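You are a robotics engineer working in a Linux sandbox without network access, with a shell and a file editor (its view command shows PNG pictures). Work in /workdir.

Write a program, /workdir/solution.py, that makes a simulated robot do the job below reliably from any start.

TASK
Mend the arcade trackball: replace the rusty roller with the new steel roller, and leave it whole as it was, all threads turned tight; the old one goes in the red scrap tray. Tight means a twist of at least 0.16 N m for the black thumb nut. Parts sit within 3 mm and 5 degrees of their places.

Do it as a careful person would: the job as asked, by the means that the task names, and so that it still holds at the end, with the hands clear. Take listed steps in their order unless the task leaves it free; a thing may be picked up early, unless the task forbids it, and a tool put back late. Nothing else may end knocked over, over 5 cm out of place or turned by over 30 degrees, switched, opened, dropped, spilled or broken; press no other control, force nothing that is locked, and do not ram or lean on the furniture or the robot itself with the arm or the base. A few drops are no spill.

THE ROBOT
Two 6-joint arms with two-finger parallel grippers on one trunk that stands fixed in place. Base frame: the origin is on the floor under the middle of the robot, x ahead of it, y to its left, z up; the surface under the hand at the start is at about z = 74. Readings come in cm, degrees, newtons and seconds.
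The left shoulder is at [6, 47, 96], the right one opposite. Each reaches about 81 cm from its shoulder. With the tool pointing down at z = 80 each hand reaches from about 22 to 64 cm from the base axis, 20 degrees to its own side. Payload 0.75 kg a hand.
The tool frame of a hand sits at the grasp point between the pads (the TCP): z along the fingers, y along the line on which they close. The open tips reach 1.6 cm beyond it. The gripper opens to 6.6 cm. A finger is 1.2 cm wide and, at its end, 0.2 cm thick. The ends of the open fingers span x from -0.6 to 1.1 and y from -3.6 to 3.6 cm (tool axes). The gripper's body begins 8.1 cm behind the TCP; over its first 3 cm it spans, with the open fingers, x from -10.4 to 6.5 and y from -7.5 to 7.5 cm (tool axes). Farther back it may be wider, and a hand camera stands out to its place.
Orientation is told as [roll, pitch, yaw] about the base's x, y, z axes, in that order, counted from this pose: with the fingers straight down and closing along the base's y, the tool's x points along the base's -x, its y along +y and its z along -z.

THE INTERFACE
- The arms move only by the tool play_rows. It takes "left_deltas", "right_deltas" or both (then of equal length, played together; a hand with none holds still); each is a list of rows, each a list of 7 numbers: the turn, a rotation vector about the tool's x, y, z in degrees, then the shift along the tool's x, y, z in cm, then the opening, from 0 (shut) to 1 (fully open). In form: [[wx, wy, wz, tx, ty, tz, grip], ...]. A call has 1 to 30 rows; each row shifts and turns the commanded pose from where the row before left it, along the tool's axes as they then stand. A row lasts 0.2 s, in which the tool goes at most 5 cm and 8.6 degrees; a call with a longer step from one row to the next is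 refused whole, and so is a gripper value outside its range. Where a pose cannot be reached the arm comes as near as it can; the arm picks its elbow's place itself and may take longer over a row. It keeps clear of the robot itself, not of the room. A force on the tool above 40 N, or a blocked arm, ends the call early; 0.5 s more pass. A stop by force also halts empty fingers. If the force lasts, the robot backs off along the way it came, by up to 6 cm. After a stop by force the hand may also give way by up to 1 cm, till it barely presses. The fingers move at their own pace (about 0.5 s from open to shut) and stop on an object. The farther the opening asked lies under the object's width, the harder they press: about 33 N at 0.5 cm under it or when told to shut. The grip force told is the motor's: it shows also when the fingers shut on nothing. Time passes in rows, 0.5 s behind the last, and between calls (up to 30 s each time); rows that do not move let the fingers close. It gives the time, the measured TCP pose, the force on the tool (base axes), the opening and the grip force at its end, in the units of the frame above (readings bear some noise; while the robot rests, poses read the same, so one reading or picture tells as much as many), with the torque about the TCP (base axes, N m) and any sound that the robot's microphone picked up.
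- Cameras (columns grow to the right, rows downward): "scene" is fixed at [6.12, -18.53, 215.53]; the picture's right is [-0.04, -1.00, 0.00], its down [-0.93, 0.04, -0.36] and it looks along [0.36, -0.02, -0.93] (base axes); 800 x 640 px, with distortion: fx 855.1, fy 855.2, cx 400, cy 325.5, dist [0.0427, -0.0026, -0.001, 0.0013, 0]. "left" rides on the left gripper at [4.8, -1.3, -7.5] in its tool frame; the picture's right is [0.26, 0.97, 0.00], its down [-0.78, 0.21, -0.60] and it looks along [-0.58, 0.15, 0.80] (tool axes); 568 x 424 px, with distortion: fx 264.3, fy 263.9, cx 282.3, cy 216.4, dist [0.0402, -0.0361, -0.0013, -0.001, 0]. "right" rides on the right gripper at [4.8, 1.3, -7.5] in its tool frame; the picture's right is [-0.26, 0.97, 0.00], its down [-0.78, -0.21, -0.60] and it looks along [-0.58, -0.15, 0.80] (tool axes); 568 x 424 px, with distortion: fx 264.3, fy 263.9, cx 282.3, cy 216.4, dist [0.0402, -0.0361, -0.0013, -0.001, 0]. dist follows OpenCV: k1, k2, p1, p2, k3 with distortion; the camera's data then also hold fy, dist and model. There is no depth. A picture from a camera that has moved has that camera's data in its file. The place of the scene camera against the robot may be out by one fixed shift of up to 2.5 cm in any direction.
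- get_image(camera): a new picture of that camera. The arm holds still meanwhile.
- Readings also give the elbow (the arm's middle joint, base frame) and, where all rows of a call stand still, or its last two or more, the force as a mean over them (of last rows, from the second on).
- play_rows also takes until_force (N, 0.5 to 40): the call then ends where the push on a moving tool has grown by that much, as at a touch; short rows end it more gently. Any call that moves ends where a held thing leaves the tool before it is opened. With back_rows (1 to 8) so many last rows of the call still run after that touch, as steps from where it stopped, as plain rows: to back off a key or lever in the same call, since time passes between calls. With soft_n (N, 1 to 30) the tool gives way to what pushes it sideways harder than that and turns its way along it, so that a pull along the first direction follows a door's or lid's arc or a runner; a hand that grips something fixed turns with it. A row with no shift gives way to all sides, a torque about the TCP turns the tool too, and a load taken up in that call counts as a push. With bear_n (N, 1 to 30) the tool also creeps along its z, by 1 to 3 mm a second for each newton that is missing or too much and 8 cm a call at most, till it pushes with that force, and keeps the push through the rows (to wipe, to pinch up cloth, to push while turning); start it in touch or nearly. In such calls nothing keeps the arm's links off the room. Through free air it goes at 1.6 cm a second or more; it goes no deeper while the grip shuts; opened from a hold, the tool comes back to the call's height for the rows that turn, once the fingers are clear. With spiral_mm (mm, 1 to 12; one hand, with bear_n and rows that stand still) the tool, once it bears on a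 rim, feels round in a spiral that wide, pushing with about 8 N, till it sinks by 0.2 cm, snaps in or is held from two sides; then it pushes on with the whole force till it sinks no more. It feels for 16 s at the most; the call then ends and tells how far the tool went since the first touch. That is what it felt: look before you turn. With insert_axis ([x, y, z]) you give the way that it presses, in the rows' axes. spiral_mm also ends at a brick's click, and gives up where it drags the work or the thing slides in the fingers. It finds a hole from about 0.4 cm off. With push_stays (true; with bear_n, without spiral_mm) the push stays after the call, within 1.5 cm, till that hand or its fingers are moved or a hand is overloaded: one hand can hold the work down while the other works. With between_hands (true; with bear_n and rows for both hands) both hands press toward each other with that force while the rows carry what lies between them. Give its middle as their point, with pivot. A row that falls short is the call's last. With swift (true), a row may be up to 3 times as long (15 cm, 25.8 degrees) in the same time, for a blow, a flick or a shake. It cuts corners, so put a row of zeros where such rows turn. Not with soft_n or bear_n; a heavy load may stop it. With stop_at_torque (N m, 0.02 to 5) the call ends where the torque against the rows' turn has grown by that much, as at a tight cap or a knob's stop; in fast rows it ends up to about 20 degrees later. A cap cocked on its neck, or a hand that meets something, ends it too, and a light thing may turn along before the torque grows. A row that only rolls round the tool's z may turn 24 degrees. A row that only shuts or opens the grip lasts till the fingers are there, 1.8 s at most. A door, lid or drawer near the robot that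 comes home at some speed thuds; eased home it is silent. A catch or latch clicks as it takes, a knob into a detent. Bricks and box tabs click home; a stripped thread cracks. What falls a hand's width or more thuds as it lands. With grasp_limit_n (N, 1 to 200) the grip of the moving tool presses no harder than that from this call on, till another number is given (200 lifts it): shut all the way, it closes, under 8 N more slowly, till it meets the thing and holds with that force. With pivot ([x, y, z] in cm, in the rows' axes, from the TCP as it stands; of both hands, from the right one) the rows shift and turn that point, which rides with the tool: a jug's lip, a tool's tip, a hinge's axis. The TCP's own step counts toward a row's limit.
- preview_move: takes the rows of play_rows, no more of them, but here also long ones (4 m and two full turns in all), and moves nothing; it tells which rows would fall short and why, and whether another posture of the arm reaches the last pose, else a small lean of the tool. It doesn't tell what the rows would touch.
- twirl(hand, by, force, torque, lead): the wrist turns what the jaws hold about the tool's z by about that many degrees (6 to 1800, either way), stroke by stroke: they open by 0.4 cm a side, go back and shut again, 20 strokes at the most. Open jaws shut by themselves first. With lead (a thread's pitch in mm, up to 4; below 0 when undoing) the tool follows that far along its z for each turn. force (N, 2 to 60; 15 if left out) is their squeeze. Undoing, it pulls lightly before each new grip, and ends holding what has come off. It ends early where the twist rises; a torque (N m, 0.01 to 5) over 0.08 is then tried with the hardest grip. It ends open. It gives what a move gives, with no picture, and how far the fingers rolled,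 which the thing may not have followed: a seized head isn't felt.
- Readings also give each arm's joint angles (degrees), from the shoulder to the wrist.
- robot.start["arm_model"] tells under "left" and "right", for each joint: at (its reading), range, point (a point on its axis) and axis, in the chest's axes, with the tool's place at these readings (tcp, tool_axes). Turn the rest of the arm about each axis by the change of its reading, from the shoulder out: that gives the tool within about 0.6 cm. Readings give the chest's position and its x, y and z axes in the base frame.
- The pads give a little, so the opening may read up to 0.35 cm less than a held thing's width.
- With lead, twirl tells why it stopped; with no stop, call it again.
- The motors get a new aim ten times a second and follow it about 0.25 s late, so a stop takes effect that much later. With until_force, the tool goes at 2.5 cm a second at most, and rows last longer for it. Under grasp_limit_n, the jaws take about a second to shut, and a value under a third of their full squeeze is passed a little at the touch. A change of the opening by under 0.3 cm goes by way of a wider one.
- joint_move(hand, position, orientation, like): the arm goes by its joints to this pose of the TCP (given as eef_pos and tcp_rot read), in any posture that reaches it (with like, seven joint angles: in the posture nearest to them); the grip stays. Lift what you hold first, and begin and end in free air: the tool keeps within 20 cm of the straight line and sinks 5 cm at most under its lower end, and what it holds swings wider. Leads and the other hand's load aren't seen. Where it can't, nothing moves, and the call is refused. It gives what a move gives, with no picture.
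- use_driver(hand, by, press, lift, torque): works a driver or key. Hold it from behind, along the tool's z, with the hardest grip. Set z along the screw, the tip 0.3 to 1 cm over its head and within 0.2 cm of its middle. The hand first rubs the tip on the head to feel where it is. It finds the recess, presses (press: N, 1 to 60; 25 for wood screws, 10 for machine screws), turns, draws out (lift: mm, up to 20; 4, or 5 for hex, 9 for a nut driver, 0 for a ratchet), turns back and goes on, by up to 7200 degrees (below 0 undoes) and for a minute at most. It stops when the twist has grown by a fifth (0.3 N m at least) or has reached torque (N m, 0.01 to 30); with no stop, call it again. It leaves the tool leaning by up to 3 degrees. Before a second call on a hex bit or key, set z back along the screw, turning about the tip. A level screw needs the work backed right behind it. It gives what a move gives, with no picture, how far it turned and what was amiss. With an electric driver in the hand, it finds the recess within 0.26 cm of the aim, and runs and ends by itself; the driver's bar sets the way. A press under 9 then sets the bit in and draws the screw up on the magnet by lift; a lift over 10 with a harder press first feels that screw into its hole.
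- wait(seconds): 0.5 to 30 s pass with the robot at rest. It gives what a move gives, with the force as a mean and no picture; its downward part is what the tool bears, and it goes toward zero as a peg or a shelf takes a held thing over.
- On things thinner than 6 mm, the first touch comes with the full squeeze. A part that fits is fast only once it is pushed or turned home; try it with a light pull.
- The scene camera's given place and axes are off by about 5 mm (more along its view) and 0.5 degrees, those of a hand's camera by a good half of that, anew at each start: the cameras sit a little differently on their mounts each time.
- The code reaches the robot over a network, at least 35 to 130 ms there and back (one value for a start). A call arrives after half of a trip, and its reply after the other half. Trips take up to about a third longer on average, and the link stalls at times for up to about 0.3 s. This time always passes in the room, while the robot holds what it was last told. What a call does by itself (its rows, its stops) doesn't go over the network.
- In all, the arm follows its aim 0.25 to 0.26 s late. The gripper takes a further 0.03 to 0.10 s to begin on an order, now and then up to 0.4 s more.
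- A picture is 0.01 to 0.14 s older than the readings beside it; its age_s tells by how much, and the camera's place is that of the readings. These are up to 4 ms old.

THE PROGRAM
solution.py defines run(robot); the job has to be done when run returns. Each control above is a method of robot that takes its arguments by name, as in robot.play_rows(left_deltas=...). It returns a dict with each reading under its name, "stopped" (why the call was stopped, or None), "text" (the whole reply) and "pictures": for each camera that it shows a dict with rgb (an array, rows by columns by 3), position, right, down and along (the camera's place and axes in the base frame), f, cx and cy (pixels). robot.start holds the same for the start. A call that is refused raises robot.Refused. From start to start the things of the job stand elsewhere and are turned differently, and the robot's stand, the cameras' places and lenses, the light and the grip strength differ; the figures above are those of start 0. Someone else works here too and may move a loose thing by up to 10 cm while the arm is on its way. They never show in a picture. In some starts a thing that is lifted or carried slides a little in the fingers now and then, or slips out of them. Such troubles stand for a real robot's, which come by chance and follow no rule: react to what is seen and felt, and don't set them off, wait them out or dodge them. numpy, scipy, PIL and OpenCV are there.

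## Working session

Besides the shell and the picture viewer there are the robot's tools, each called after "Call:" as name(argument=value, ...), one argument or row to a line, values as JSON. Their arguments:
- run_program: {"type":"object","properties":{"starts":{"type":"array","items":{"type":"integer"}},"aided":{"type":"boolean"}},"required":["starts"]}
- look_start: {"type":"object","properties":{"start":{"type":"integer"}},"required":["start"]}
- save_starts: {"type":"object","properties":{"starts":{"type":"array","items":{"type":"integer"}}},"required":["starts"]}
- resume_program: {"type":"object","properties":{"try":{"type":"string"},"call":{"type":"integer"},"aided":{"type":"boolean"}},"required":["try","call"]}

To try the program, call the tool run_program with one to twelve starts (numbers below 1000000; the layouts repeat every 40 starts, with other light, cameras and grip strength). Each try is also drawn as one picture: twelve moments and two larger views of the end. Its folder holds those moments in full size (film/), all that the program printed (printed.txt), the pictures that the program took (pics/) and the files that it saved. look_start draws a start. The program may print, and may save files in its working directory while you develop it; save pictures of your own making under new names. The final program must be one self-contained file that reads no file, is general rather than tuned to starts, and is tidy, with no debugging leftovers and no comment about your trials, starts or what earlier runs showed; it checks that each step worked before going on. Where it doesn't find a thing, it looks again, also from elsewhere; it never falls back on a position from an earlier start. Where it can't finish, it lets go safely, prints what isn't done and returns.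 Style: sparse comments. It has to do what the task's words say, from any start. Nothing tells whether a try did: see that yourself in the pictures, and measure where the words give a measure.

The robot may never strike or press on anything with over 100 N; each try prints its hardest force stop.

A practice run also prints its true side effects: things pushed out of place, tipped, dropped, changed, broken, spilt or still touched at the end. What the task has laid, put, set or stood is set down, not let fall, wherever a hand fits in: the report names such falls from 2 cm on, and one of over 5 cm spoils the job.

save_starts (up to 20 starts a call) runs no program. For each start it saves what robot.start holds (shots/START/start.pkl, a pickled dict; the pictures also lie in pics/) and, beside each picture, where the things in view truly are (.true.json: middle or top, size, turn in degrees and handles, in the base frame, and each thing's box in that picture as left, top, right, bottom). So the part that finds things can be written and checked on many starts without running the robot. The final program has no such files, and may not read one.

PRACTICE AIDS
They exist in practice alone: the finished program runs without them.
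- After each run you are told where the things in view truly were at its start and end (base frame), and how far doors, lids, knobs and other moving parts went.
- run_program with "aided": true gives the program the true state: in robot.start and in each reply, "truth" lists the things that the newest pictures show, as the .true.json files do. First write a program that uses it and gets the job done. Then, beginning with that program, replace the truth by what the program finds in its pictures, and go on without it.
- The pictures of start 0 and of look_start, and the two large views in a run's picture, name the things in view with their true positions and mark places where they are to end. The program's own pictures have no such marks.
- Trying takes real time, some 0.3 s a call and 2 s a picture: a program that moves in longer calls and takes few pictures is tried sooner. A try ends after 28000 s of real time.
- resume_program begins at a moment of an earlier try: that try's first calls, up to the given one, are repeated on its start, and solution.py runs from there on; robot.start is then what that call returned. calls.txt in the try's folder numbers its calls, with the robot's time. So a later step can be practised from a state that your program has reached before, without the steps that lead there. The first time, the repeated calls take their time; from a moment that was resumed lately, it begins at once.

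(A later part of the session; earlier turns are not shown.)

```bash
cd /workdir && ls && wc -l src/* dev/*.py && cat src/a_geom.py src/b_parts.py
```

```text
dev
pics
runs
shots
solution.py
src
start0
  148 src/a_geom.py
   26 src/b_parts.py
  148 src/c_vision.py
  268 src/d_arm.py
   13 dev/a3.py
   18 dev/a4.py
    9 dev/a5.py
   14 dev/a6.py
   40 dev/base0.py
   16 dev/col1.py
   70 dev/cov1.py
   31 dev/dbg.py
   24 dev/e1.py
   34 dev/e2.py
   28 dev/e3.py
   23 dev/fing1.py
   59 dev/fing2.py
   31 dev/kin1.py
   22 dev/kin2.py
   21 dev/kin3.py
   22 dev/kin4.py
   16 dev/m1.py
   14 dev/m2.py
   18 dev/m3.py
   25 dev/m4.py
   13 dev/mont.py
   62 dev/t1.py
    9 dev/ts.py
   45 dev/v0.py
 1267 total
"""Replaces the rusty roller of the arcade trackball.

Lengths are in cm, angles in degrees. Poses are 4x4 matrices in the work frame: its origin lies
on the work board under the seated ball, x points to the stud and z up.
"""
import itertools

import cv2
import numpy as np
from scipy.spatial.transform import Rotation

inv = np.linalg.inv
norm = np.linalg.norm
X, Y, Z = np.eye(3)
HOME = np.eye(4)
FINGERS_DOWN = np.diag([-1.0, 1.0, -1.0])


class Stuck(Exception):
    """A step could not be done."""


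# ---------------------------------------------------------------- geometry

def turn(vector):
    return cv2.Rodrigues(np.radians(np.asarray(vector, float)))[0]


def turn_of(R):
    return Rotation.from_matrix(R).as_rotvec(degrees=True)


def frame(point=(0, 0, 0), R=np.eye(3)):
    T = np.eye(4)
    T[:3, :3], T[:3, 3] = R, point
    return T


def flat(point, yaw=0.0):
    return frame(point, turn(Z * yaw))


def twist(six):
    return frame(six[3:], turn(six[:3]))


def apply(T, points):
    return np.asarray(points, float) @ T[:3, :3].T + T[:3, 3]


def gap(goal, now):
    return np.r_[turn_of(goal[:3, :3] @ now[:3, :3].T), goal[:3, 3] - now[:3, 3]]


def raised(T, height):
    return frame(Z * height) @ T


def unit(vector):
    return vector / max(norm(vector), 1e-9)


def heading(vector):
    return np.degrees(np.arctan2(vector[1], vector[0]))


def wrap(angle):
    return (angle + 180) % 360 - 180


def swing(a, b):
    """The rotation vector that takes direction a to direction b."""
    axis = np.cross(a, b)
    return unit(axis) * np.degrees(np.arctan2(norm(axis), a @ b))


def ramp(value, low, high):
    return np.clip((value - low) / (high - low), 0, 1)


def robust_fit(residuals, x, sigma, scale, steps=3):
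    """Reweighted Gauss-Newton with a zero-mean prior on x."""
    for _ in range(steps):
        r = residuals(x)
        J = np.array([(residuals(x + e) - r) / 1e-3 for e in np.eye(len(x)) * 1e-3])
        weight = 1 / (1 + (r / scale) ** 2) ** 2 / max(scale, 1) ** 2
        x = x - np.linalg.solve(J * weight @ J.T + np.diag(sigma ** -2.0), J @ (weight * r) + x / sigma ** 2)
    return x


class Shape:
    """An axis-aligned box, cylinder or sphere; `rounded` names the axes in which it is round."""

    def __init__(self, colour, centre, half, rounded='', solid=True):
        self.colour, self.solid = colour, solid
        self.centre, self.half = np.array(centre, float), np.array(half, float)
        self.rounded = np.array([axis in rounded for axis in 'xyz'])

    def vertices(self, eye):
        angles = np.linspace(0, 2 * np.pi, 40, endpoint=False)
        circle = np.c_[np.cos(angles), np.sin(angles)]
        if self.rounded.all():
            sight = eye - self.centre
            near = min(self.half[0] / norm(sight), 0.99)
            rim = np.c_[circle * np.sqrt(1 - near ** 2), np.full(len(circle), near)]
            corners = rim @ turn(swing(Z, sight)).T
        elif self.rounded.any():
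            corners = np.ones((len(circle), 3))
            corners[:, self.rounded] = circle
            corners = np.r_[corners, -corners]
        else:
            corners = np.array(list(itertools.product((-1, 1), repeat=3)))
        return self.centre + corners * self.half

    def hides(self, eye, points):
        half = np.maximum(self.half - 0.03, 0.01)
        start, way = (eye - self.centre) / half, (points - eye) / half + 1e-9
        ends = np.sort([(-1 - start) / way, (1 - start) / way], axis=0)
        enter, leave = np.maximum(ends[0].max(1), 0), np.minimum(ends[1].min(1), 1)
        if self.rounded.any():
            start, way = start[self.rounded], way[:, self.rounded]
            a, b = (way ** 2).sum(1), way @ start
            root = np.sqrt(np.maximum(b ** 2 - a * (start @ start - 1), 0))
            enter, leave = np.maximum(enter, (-b - root) / a), np.minimum(leave, (-b + root) / a)
        return enter < leave

    def distance(self, points):
        """Signed distance of points from the surface."""
        local = points - self.centre
        beyond = (np.abs(local) - self.half)[:, ~self.rounded]
        if self.rounded.any():
            beyond = np.c_[beyond, norm(local[:, self.rounded], axis=1) - self.half[self.rounded][0]]
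        return norm(np.maximum(beyond, 0), axis=1) + np.minimum(beyond.max(1), 0)


def box(colour, xs, ys, zs):
    limits = np.array([xs, ys, zs], float)
    return Shape(colour, limits.mean(1), np.abs(limits[:, 1] - limits[:, 0]) / 2)


def post(colour, x, y, radius, zs, solid=True):
    return Shape(colour, (x, y, np.mean(zs)), (radius, radius, (zs[1] - zs[0]) / 2), 'xy', solid)


def shaft(colour, radius, xs):
    return Shape(colour, (np.mean(xs), 0, 0), ((xs[1] - xs[0]) / 2, radius, radius), 'yz')


# ---------------------------------------------------------------- the parts, each in its own frame

TABLE_Z = -0.8
BALL_RADIUS = 2.86
BOARD = box('blue', (-7.5, 22.5), (-40, 40), (TABLE_Z, 0))
BALL = [Shape('yellow', (0, 0, 0), [BALL_RADIUS] * 3, 'xyz')]
BARS = [box('orange', (-0.95, 2.55), (3.75 * side, 4.65 * side), (0, 1.48)) for side in (-1, 1)]
COVER = [box('cream', (-5.5, 7.2), (-5.5, 5.5), (-2.7, 0))] + BARS
NUT = [post('dark', 0, 0, 1.27, (-0.7, 0.7))]

BALL_SEAT = flat((0, 0, 4.8))
COVER_SEAT = flat((0, 0, 6.5))
NUT_SEAT = flat((5.6, 0, 7.2))

# Corners of the finger on the tool's +y side, with y counted from its pad.
TIP_FRONT, TIP_BACK = np.array([0.872, 0.012, 1.629]), np.array([-0.079, 0.003, 1.61])
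TIP_OUTER = np.array([0.872, 0.246, 1.629])
ROOT_BACK, ROOT_OUTER = np.array([-2.489, 0.672, -5.0]), np.array([1.918, 2.412, -3.5])
FINGER = np.array([TIP_FRONT, TIP_BACK, TIP_OUTER, ROOT_OUTER, (-3.1, 0.8, -6.5), (1.9, 0.5, -3.5),
                   (2, 4.5, -6), (-3.1, 4.5, -6.5)])
KNUCKLE = np.array([(x, y, z) for x, z in ((1.9, -3.4), (2.6, -3.9), (3.0, -4.8), (2.6, -7.5), (-1, -7.5))
                    for y in (0.45, 2.9)] + [(1.5, 4.5, -7.5)])
CAMERA_MOUNT = {'left': twist([-31.163, -23.965, 72.438, 4.82, -1.28, -7.46]),
                'right': twist([-25.679, -33.357, 100.808, 4.82, 1.28, -7.36])}
```

```bash
cd /workdir && cat src/c_vision.py src/d_arm.py
```

```text
# ---------------------------------------------------------------- pictures

BOARD_TINT = (-0.42, -0.27)
# Soft colour classes of a = log(R/G), b = log(G/B) and v = log brightness against the board's.
COLOURS = {
    'blue': lambda a, b, v: ramp(-a - b, 0.3, 0.5),
    'yellow': lambda a, b, v: ramp(b - a, 0.4, 0.7),
    'orange': lambda a, b, v: ramp(np.minimum(a, b), 0.33, 0.45),
    'red': lambda a, b, v: ramp(a - b, 0.3, 0.55),
    'cream': lambda a, b, v: ramp(-abs(a - 0.02), -0.19, -0.1) * ramp(v, -0.8, -0.4) * ramp(-b, -0.6, -0.3),
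    'dark': lambda a, b, v: ramp(-v, -0.1, 0.9),
}


class View:
    """A picture with its lens; T is the camera's pose."""

    def __init__(self, picture):
        self.lens = picture
        self.rgb = np.asarray(picture['rgb'])
        axes = np.c_[picture['right'], picture['down'], picture['along']]
        self.T = frame(picture['position'], turn(turn_of(axes)))
        self.blind = np.zeros(self.rgb.shape[:2], np.uint8)
        self.smooth = cv2.GaussianBlur(self.rgb.astype(np.float32), (0, 0), 0.7)
        log = np.log(self.smooth + 8)
        a, b, v = log[..., 0] - log[..., 1], log[..., 1] - log[..., 2], log.mean(2)
        board = (a < -0.2) & (a + b < -0.3) & (b < -0.05) & (self.rgb.max(2) > 50)
        usual = [np.median(c[board]) for c in (a, b, v)] if board.sum() > 500 else (-0.38, -0.22, 4.8)
        self.tones = a - usual[0] + BOARD_TINT[0], b - usual[1] + BOARD_TINT[1], v - usual[2]
        self.classes = {}

    def colour(self, name):
        if name not in self.classes:
            self.classes[name] = COLOURS[name](*self.tones).astype(np.float32)
        return self.classes[name]

    def project(self, points, camera=None):
        camera = self.T if camera is None else camera
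        local = (np.asarray(points, float) - camera[:3, 3]) @ camera[:3, :3]
        depth = np.maximum(local[..., 2], 0.05)
        x, y = local[..., 0] / depth, local[..., 1] / depth
        k1, k2, p1, p2 = self.lens.get('dist', np.zeros(5))[:4]
        u, v = np.clip(x, -1.5, 1.5), np.clip(y, -1.5, 1.5)
        r2 = np.minimum(x * x + y * y, 2.2)
        radial = 1 + r2 * (k1 + k2 * r2)
        x = x * radial + 2 * p1 * u * v + p2 * (r2 + 2 * u * u)
        y = y * radial + 2 * p2 * u * v + p1 * (r2 + 2 * v * v)
        f = self.lens['f']
        return np.stack([f * x + self.lens['cx'], self.lens.get('fy', f) * y + self.lens['cy']], -1)

    def at_height(self, pixel, z):
        f = self.lens['f']
        K = np.array([[f, 0, self.lens['cx']], [0, self.lens.get('fy', f), self.lens['cy']], [0, 0, 1]])
        dist = np.array(self.lens.get('dist', np.zeros(5)), float)
        ray = self.T[:3, :3] @ np.r_[cv2.undistortPoints(np.array([[pixel]], float), K, dist).ravel(), 1]
        return self.T[:3, 3] + ray * (z - self.T[2, 3]) / ray[2]

    def pixels_per_cm(self, point):
        return self.lens['f'] / max((point - self.T[:3, 3]) @ self.T[:3, 2], 1)

    def shows(self, pixels):
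        return sample(1 - self.blind, pixels) > 0

    def blobs(self, colour, least=6):
        """Centre and area of each patch of a colour, largest first."""
        _, _, stats, centres = cv2.connectedComponentsWithStats((self.colour(colour) > 0.5).astype(np.uint8))
        order = 1 + np.argsort(-stats[1:, 4])
        return [(centres[i], stats[i, 4]) for i in order if stats[i, 4] >= least]

    def outline(self, shapes, T, others=(), spacing=4.0):
        """Visible silhouette points of a part (in its frame), their picture normals and colours."""
        eye = apply(inv(T), self.T[:3, 3])
        points, normals, colours = [], [], []
        for shape in shapes:
            if shape.colour is None:
                continue
            corners = shape.vertices(eye)
            pixels = self.project(apply(T, corners))
            hull = cv2.convexHull(pixels.astype(np.float32), returnPoints=False).ravel()
            after = np.roll(hull, -1)
            sides = pixels[after] - pixels[hull]
            length = np.maximum(norm(sides, axis=1), 1e-6)
            run = np.r_[0, np.cumsum(np.minimum(length, 60 * spacing))]
            at = np.interp(np.arange(spacing / 2, run[-1], spacing), run, np.arange(len(run)))
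            side = np.minimum(at.astype(int), len(hull) - 1)
            share = (at - side)[:, None]
            points.append(corners[hull[side]] * (1 - share) + corners[after[side]] * share)
            normals.append((sides[:, ::-1] * [1, -1] / length[:, None])[side])
            colours += [shape.colour] * len(side)
        points, normals = np.vstack(points), np.vstack(normals)
        keep = self.sees(apply(T, points), [(shapes, T), *others])
        return points[keep], normals[keep], np.array(colours)[keep]

    def sees(self, points, bodies):
        keep = self.shows(self.project(points))
        for shapes, T in bodies:
            eye, local = apply(inv(T), self.T[:3, 3]), apply(inv(T), points)
            for shape in shapes:
                if shape.solid:
                    keep &= ~shape.hides(eye, local)
        return keep

    def edges(self, shapes, T, reach, others=()):
        """Matches the outline to colour edges: points, pixels found, normals and how many were sought."""
        points, normals, colours = self.outline(shapes, T, others)
        steps = np.arange(-reach - 2.5, reach + 2.6, 0.5)
        pixels = self.project(apply(T, points))
        lines = pixels[:, None] + normals[:, None] * steps[:, None]
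        inside = np.zeros(lines.shape[:2])
        for colour in set(colours):
            inside[colours == colour] = sample(self.colour(colour), lines[colours == colour])
        rgb = sample(self.smooth, lines)
        slope = norm(rgb[:, 3:-7] - rgb[:, 7:-3], axis=2)
        gate = ramp(inside[:, :-10] - inside[:, 10:], 0.05, 0.35) * self.shows(lines[:, 5:-5])
        steps = steps[5:-5]
        peak = (slope[:, 1:-1] >= slope[:, :-2]) & (slope[:, 1:-1] > slope[:, 2:]) & (slope[:, 1:-1] > 8)
        merit = peak * (np.sqrt(slope) * gate * np.exp(-0.5 * (steps / reach) ** 2))[:, 1:-1]
        rows, best = np.arange(len(points)), merit.argmax(1)
        before, top, behind = (slope[rows, best + k] for k in range(3))
        offset = steps[best + 1] + 0.25 * (before - behind) / np.minimum(before - 2 * top + behind, -1e-6)
        found = merit[rows, best] > 1
        return points[found], (pixels + normals * offset[:, None])[found], normals[found], len(points)


def sample(image, pixels):
    """Values of an image at an array of pixels; zero outside it."""
    count = pixels.size // 2
    grid = np.zeros((count // 256 + 1, 256, 2), np.float32)
    grid.reshape(-1, 2)[:count] = np.clip(pixels.reshape(-1, 2), -9, 9000)
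    values = cv2.remap(image, grid, None, cv2.INTER_LINEAR).reshape(-1, *image.shape[2:])
    return values[:count].reshape(pixels.shape[:-1] + image.shape[2:])


def fit_part(views, shapes, guess, sigma, reaches=(8, 5, 3, 2), others=()):
    """Refines a part's pose on its edges. Gives the pose and the share of its outline that fits."""
    def residuals(x):
        T = guess @ twist(x)
        return np.concatenate([((view.project(apply(T, points)) - pixels) * normals).sum(1)
                               for view, (points, pixels, normals, _) in zip(views, matches)])

    x = np.zeros(6)
    for reach in reaches:
        matches = [view.edges(shapes, guess @ twist(x), reach, others) for view in views]
        x = robust_fit(residuals, x, np.array(sigma, float), reach / 2)
    sought = sum(match[3] for match in matches)
    return guess @ twist(x), (np.abs(residuals(x)) < 1.2).sum() / max(sought, 12)


# ---------------------------------------------------------------- arms

FULL_OPENING = 6.6
JOINTS = [0, 1, 3, 4, 5, 6]
# How far a joint's aim has to lead it before friction lets it move; the shoulder's grows with reach.
SLACK_UP = np.array([0.08, 0.7, 0.22, 0, 0, 0])
# Spread of the unknowns between readings and truth: joint zeros, the arm's foot, the tool.
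ERROR_SPREAD = np.array([1, 1, 1, 3, 3, 3, 0.3, 0.3, 2, 3, 3, 3, 0.25, 0.25, 0.25, 0.07, 0.07, 0.12])


def hand_axes(yaw, pitch=0.0, roll=0.0):
    """Tool axes: a positive pitch swings the fingers out along `yaw`, a positive roll to its left."""
    return turn(Z * yaw) @ turn(X * roll) @ turn(Y * -pitch) @ FINGERS_DOWN


def hand_at(point, R, local):
    """The tool pose with axes R that has the tool's point `local` at `point`."""
    return frame(np.asarray(point, float) - R @ local, R)


class Arm:
    """One arm, calibrated by its own camera and driven with its joints' friction made up for."""

    def __init__(self, robot, side):
        self.robot, self.side = robot, side
        model, start = robot.start['arm_model'][side], robot.start
        chest = frame(start['chest position'], turn(turn_of(np.array(start['chest axes']).T)))
        self.axes = np.array([unit(chest[:3, :3] @ model['axis'][j]) for j in JOINTS])
        self.points = apply(chest, np.array(model['point'])[JOINTS])
        self.zero, self.limits = np.array(model['at'])[JOINTS], np.array(model['range'])[JOINTS]
        self.tool = chest @ frame(model['tcp'], turn(turn_of(np.array(model['tool_axes']).T)))
        shoulder, elbow, wrist = self.points[[1, 2, 4]]
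        self.span = norm(elbow - shoulder) + norm(wrist - elbow)
        self.hand_length = norm(self.tool[:3, 3] - wrist)
        self.base, self.errors, self.mount = HOME, np.zeros(len(ERROR_SPREAD)), CAMERA_MOUNT[side]
        self.opening = FULL_OPENING
        self.lead = np.zeros(6)
        self.take(start)

    def chain(self, q):
        """Tool pose and Jacobian in the base frame."""
        T, axes, points = HOME, [], []
        for axis, point, angle in zip(self.axes, self.points, q - self.zero):
            axes.append(T[:3, :3] @ axis)
            points.append(apply(T, point))
            R = turn(axis * angle)
            T = T @ frame(point - R @ point, R)
        T = T @ self.tool
        return T, np.r_[np.transpose(axes), np.radians(np.cross(axes, T[:3, 3] - points)).T]

    def solve(self, goal, q, damping=1e-5):
        for _ in range(12):
            T, J = self.chain(q)
            step = np.linalg.solve(J.T @ J + damping * np.eye(6), J.T @ gap(goal, T))
            q = q + step * min(1, 15 / max(np.abs(step).max(), 1e-9))
            if np.abs(step).max() < 0.005:
                break
        return q

    def pose_of(self, q, errors=None):
        errors = self.errors if errors is None else errors
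        return twist(errors[6:12]) @ self.base @ self.chain(q + errors[:6])[0] @ twist(errors[12:])

    def joints_for(self, pose, q):
        goal = inv(twist(self.errors[6:12]) @ self.base) @ pose @ inv(twist(self.errors[12:]))
        return self.solve(goal, q + self.errors[:6]) - self.errors[:6]

    @property
    def pose(self):
        return self.pose_of(self.q)

    @property
    def shoulder(self):
        return apply(twist(self.errors[6:12]) @ self.base, self.points[1])

    def bearing(self, point):
        return heading(point - self.shoulder)

    def wrist(self, pose):
        return pose[:3, 3] - pose[:3, 2] * self.hand_length

    def spare_reach(self, pose):
        return self.span - norm(self.wrist(pose) - self.shoulder)

    def attitude(self, pose):
        """The tool's lean (a rotation vector) and its roll away from the arm's plane."""
        lean = swing(-Z, pose[:3, 2])
        return lean, wrap(heading(-turn(-lean) @ pose[:3, 0]) - self.bearing(self.wrist(pose)))

    def reaches(self, pose, spare=1.0):
        return spare < self.spare_reach(pose) < self.span - 22 and abs(self.attitude(pose)[1]) < 155

    def take(self, reply):
        side = self.side
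        R = Rotation.from_euler('xyz', reply[side + '_tcp_rot'], degrees=True).as_matrix() @ FINGERS_DOWN
        q = np.array(reply[side + '_joint angles'], float)[JOINTS]
        T, J = self.chain(q)
        trust = np.array([1, 1, 1, 50, 50, 50])
        miss = gap(frame(reply[side + '_eef_pos'], R), T)
        self.q = q + np.linalg.solve(J.T * trust @ J + 0.3 * np.eye(6), J.T @ (trust * miss))
        self.width, self.reply = reply[side + '_width'], reply

    def slack(self, q):
        """Limits of the lead of aim over joint within which the joint stands still."""
        T, _ = self.chain(q)
        down = -SLACK_UP.copy()
        down[1] = -np.interp(norm((self.wrist(T) - self.points[1])[:2]), (20, 60), (0.85, 2.0))
        return down, SLACK_UP

    def drive(self, path, rest=1, pressing=False, **options):
        """Takes the joints through a list of angles, one row each."""
        q, lead = self.q, self.lead
        aim, rows = self.chain(q + lead)[0], []
        grip = float(np.clip(self.opening / FULL_OPENING, 0, 1))
        for goal in path:
            down, up = self.slack(goal)
            lead = np.clip(lead + 12 * (goal - q), np.minimum(down, lead), np.maximum(up, lead))
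            q, last, aim = goal, aim, self.chain(goal + lead)[0]
            step = inv(last) @ aim
            spin, shift = turn_of(step[:3, :3]), step[:3, 3]
            parts = int(max(norm(spin) / 8.5, norm(shift) / 4.9)) + 1
            rows += [[*(spin / parts).tolist(), *(turn(-spin * k / parts) @ shift / parts).tolist(), grip]
                     for k in range(parts)]
        rows += [[0.0] * 6 + [grip]] * rest
        for first in range(0, len(rows), 30):
            self.take(self.robot.play_rows(**{self.side + '_deltas': rows[first:first + 30]}, **options))
            if self.reply['stopped'] or 'out of reach' in self.reply['text']:
                self.lead = np.zeros(6)
                return False
        self.lead = q + lead - self.q
        if not pressing:
            self.lead = np.clip(self.lead, *self.slack(self.q))
        return True

    def follow(self, poses, **options):
        path = [self.q]
        for pose in poses:
            path.append(self.joints_for(pose, path[-1]))
        return self.drive(path[1:], **options)

    def line(self, start, goal, pace=2.5):
        """Poses on the way to a goal, turning the wrist the way round that its joint allows."""
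        (lean0, roll0), (lean1, roll1) = self.attitude(start), self.attitude(goal)
        yaw0 = self.bearing(self.wrist(start)) + roll0
        yaw1 = yaw0 + roll1 - roll0 + wrap(self.bearing(self.wrist(goal)) - self.bearing(self.wrist(start)))
        way = goal[:3, 3] - start[:3, 3]
        count = int(max(norm(way) / pace, np.hypot(yaw1 - yaw0, norm(lean1 - lean0)) / 7)) + 1
        poses = []
        for share in np.arange(1, count + 1) / count:
            R = turn(lean0 + (lean1 - lean0) * share) @ hand_axes(yaw0 + (yaw1 - yaw0) * share)
            pose = frame(start[:3, 3] + way * share, R)
            inward = unit((self.shoulder - self.wrist(pose)) * [1, 1, 0])
            poses.append(frame(inward * max(0.0, 0.5 - self.spare_reach(pose))) @ pose)
        return poses

    def move(self, *goals, pace=2.5, **options):
        poses = [self.pose]
        for goal in goals:
            poses += self.line(poses[-1], goal, pace)
        return self.follow(poses[1:], **options)

    def correction(self, goal):
        """A joint step towards a goal that spares the joints which friction would hold back."""
        miss = gap(goal, self.pose)
        R = self.base[:3, :3]
        J = self.chain(self.q)[1]
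        J = np.r_[R @ J[:3], R @ J[3:]]
        care = np.array([0.03, 0.03, 0.03, 1, 1, 0.5])
        down, up = self.slack(self.q)
        cost = np.full(6, 2e-4)
        for _ in range(3):
            step = np.linalg.solve(J.T * care @ J + np.diag(cost), J.T @ (care * miss))
            to_take_up = np.maximum(np.where(step > 0, up - self.lead, self.lead - down), 0)
            cost = np.maximum(cost, 0.002 * to_take_up / (np.abs(step) + 0.05))
        return step

    def settle(self, goal, within=0.06, tries=7):
        """Creeps to a nearby goal in free air."""
        for _ in range(tries):
            miss = gap(goal, self.pose)
            if norm(miss * [0.06, 0.06, 0.1, 1, 1, 0.5]) < within:
                return True
            self.drive([self.q + 0.85 * self.correction(goal)])
        return False

    def go(self, goal, within=0.06, pace=2.5):
        self.move(goal, pace=pace)
        return self.settle(goal, within)

    def grip(self, opening, **options):
        self.opening = opening
        self.drive([], rest=3, **options)
        return self.width

    def look(self):
        self.drive([], rest=2, pressing=True)
        view = View(self.robot.get_image(camera=self.side)['pictures'][self.side])
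        view.q, view.width = self.q, self.width
        return self.place_camera(view)

    def place_camera(self, view):
        view.T = self.pose_of(view.q) @ self.mount
        view.blind[:] = 0
        for corners, side in itertools.product((FINGER, KNUCKLE), (-1, 1)):
            pixels = view.project((corners + Y * view.width / 2) * [1, side, 1], self.mount)
            cv2.fillConvexPoly(view.blind, cv2.convexHull(np.clip(pixels, -9999, 9999).astype(np.int32)), 1)
        view.blind = cv2.dilate(view.blind, np.ones((7, 7), np.uint8))
        return view

    def viewpoint(self, point, distance, yaw, pitch=0.0):
        """A pose from which the camera has a point just ahead of the fingertips, leaning if it must."""
        local = self.mount[:3, 3] + unit(np.array([2.2, 0, 1.6]) - self.mount[:3, 3]) * distance
        outward = np.cross(unit((point - self.shoulder) * [1, 1, 0]), Z)
        for lean in range(0, 60, 2):
            pose = hand_at(point, turn(outward * lean) @ hand_axes(yaw, pitch), local)
            if self.spare_reach(pose) > 1.5:
                break
        return pose

    def fit_mount(self, views):
        """Finds how the camera sits on the hand from the outline of the open fingers."""
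        nominal, view = CAMERA_MOUNT[self.side], views[0]
        light = np.mean([np.log(np.minimum(v.smooth.max(2), 150) + 25) for v in views], axis=0)
        points, ahead, sides = [], [], []
        for side in (-1, 1):
            for a, b, shares in ((ROOT_BACK, TIP_BACK, np.linspace(0.15, 0.95, 24)),
                                 (TIP_BACK, TIP_FRONT, np.linspace(0.25, 0.75, 6)),
                                 (TIP_OUTER, ROOT_OUTER, np.linspace(0.06, 0.6, 16))):
                for share in shares:
                    points.append((a + (b - a) * share + Y * view.width / 2) * [1, side, 1])
                    ahead.append(points[-1] + (b - a) * [0.01, 0.01 * side, 0.01])
                    sides.append([side, -side])
        x = np.zeros(6)
        for reach in (24, 16, 10, 6, 4, 3):
            pixels = view.project(points, nominal @ twist(x))
            along = view.project(ahead, nominal @ twist(x)) - pixels
            normals = along[:, ::-1] * sides / norm(along, axis=1)[:, None]
            steps = np.arange(-reach - 1, reach + 1.1, 0.25)
            profile = sample(light, pixels[:, None] + normals[:, None] * steps[:, None])
            found = pixels + normals * steps[4:-4][(profile[:, 8:] - profile[:, :-8]).argmax(1)][:, None]
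            x = robust_fit(lambda x: 2 * ((view.project(points, nominal @ twist(x)) - found) * normals).sum(1),
                           x, np.array([0.3, 0.3, 0.3, 0.25, 0.25, 0.4]), reach / 1.5)
        self.mount = nominal @ twist(x)

    def fit_to_marks(self, marks):
        """Fits the arm's errors to (view, point, pixel) sightings."""
        def residuals(errors):
            return np.concatenate([view.project(point, self.pose_of(view.q, errors) @ self.mount) - pixel
                                   for view, point, pixel in marks]) * 4

        for scale in (400, 60, 16):
            self.errors = robust_fit(residuals, self.errors, ERROR_SPREAD * max(1, scale / 16), scale)

    def fit_to_edges(self, views, shapes, others=(), reaches=(10, 7, 5, 3, 2)):
        """Fits the arm's errors to the edges of fixed shapes. Gives the share of them that fits."""
        def residuals(errors):
            return np.concatenate([
                ((view.project(points, self.pose_of(view.q, errors) @ self.mount) - pixels) * normals).sum(1)
                for view, (points, pixels, normals, _) in zip(views, matches)])

        for reach in reaches:
            matches = [self.place_camera(view).edges(shapes, HOME, reach, others) for view in views]
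            self.errors = robust_fit(residuals, self.errors, ERROR_SPREAD / 2, reach / 2, steps=2)
        for view in views:
            self.place_camera(view)
        return (np.abs(residuals(self.errors)) < 1.5).sum() / max(sum(match[3] for match in matches), 1)
```

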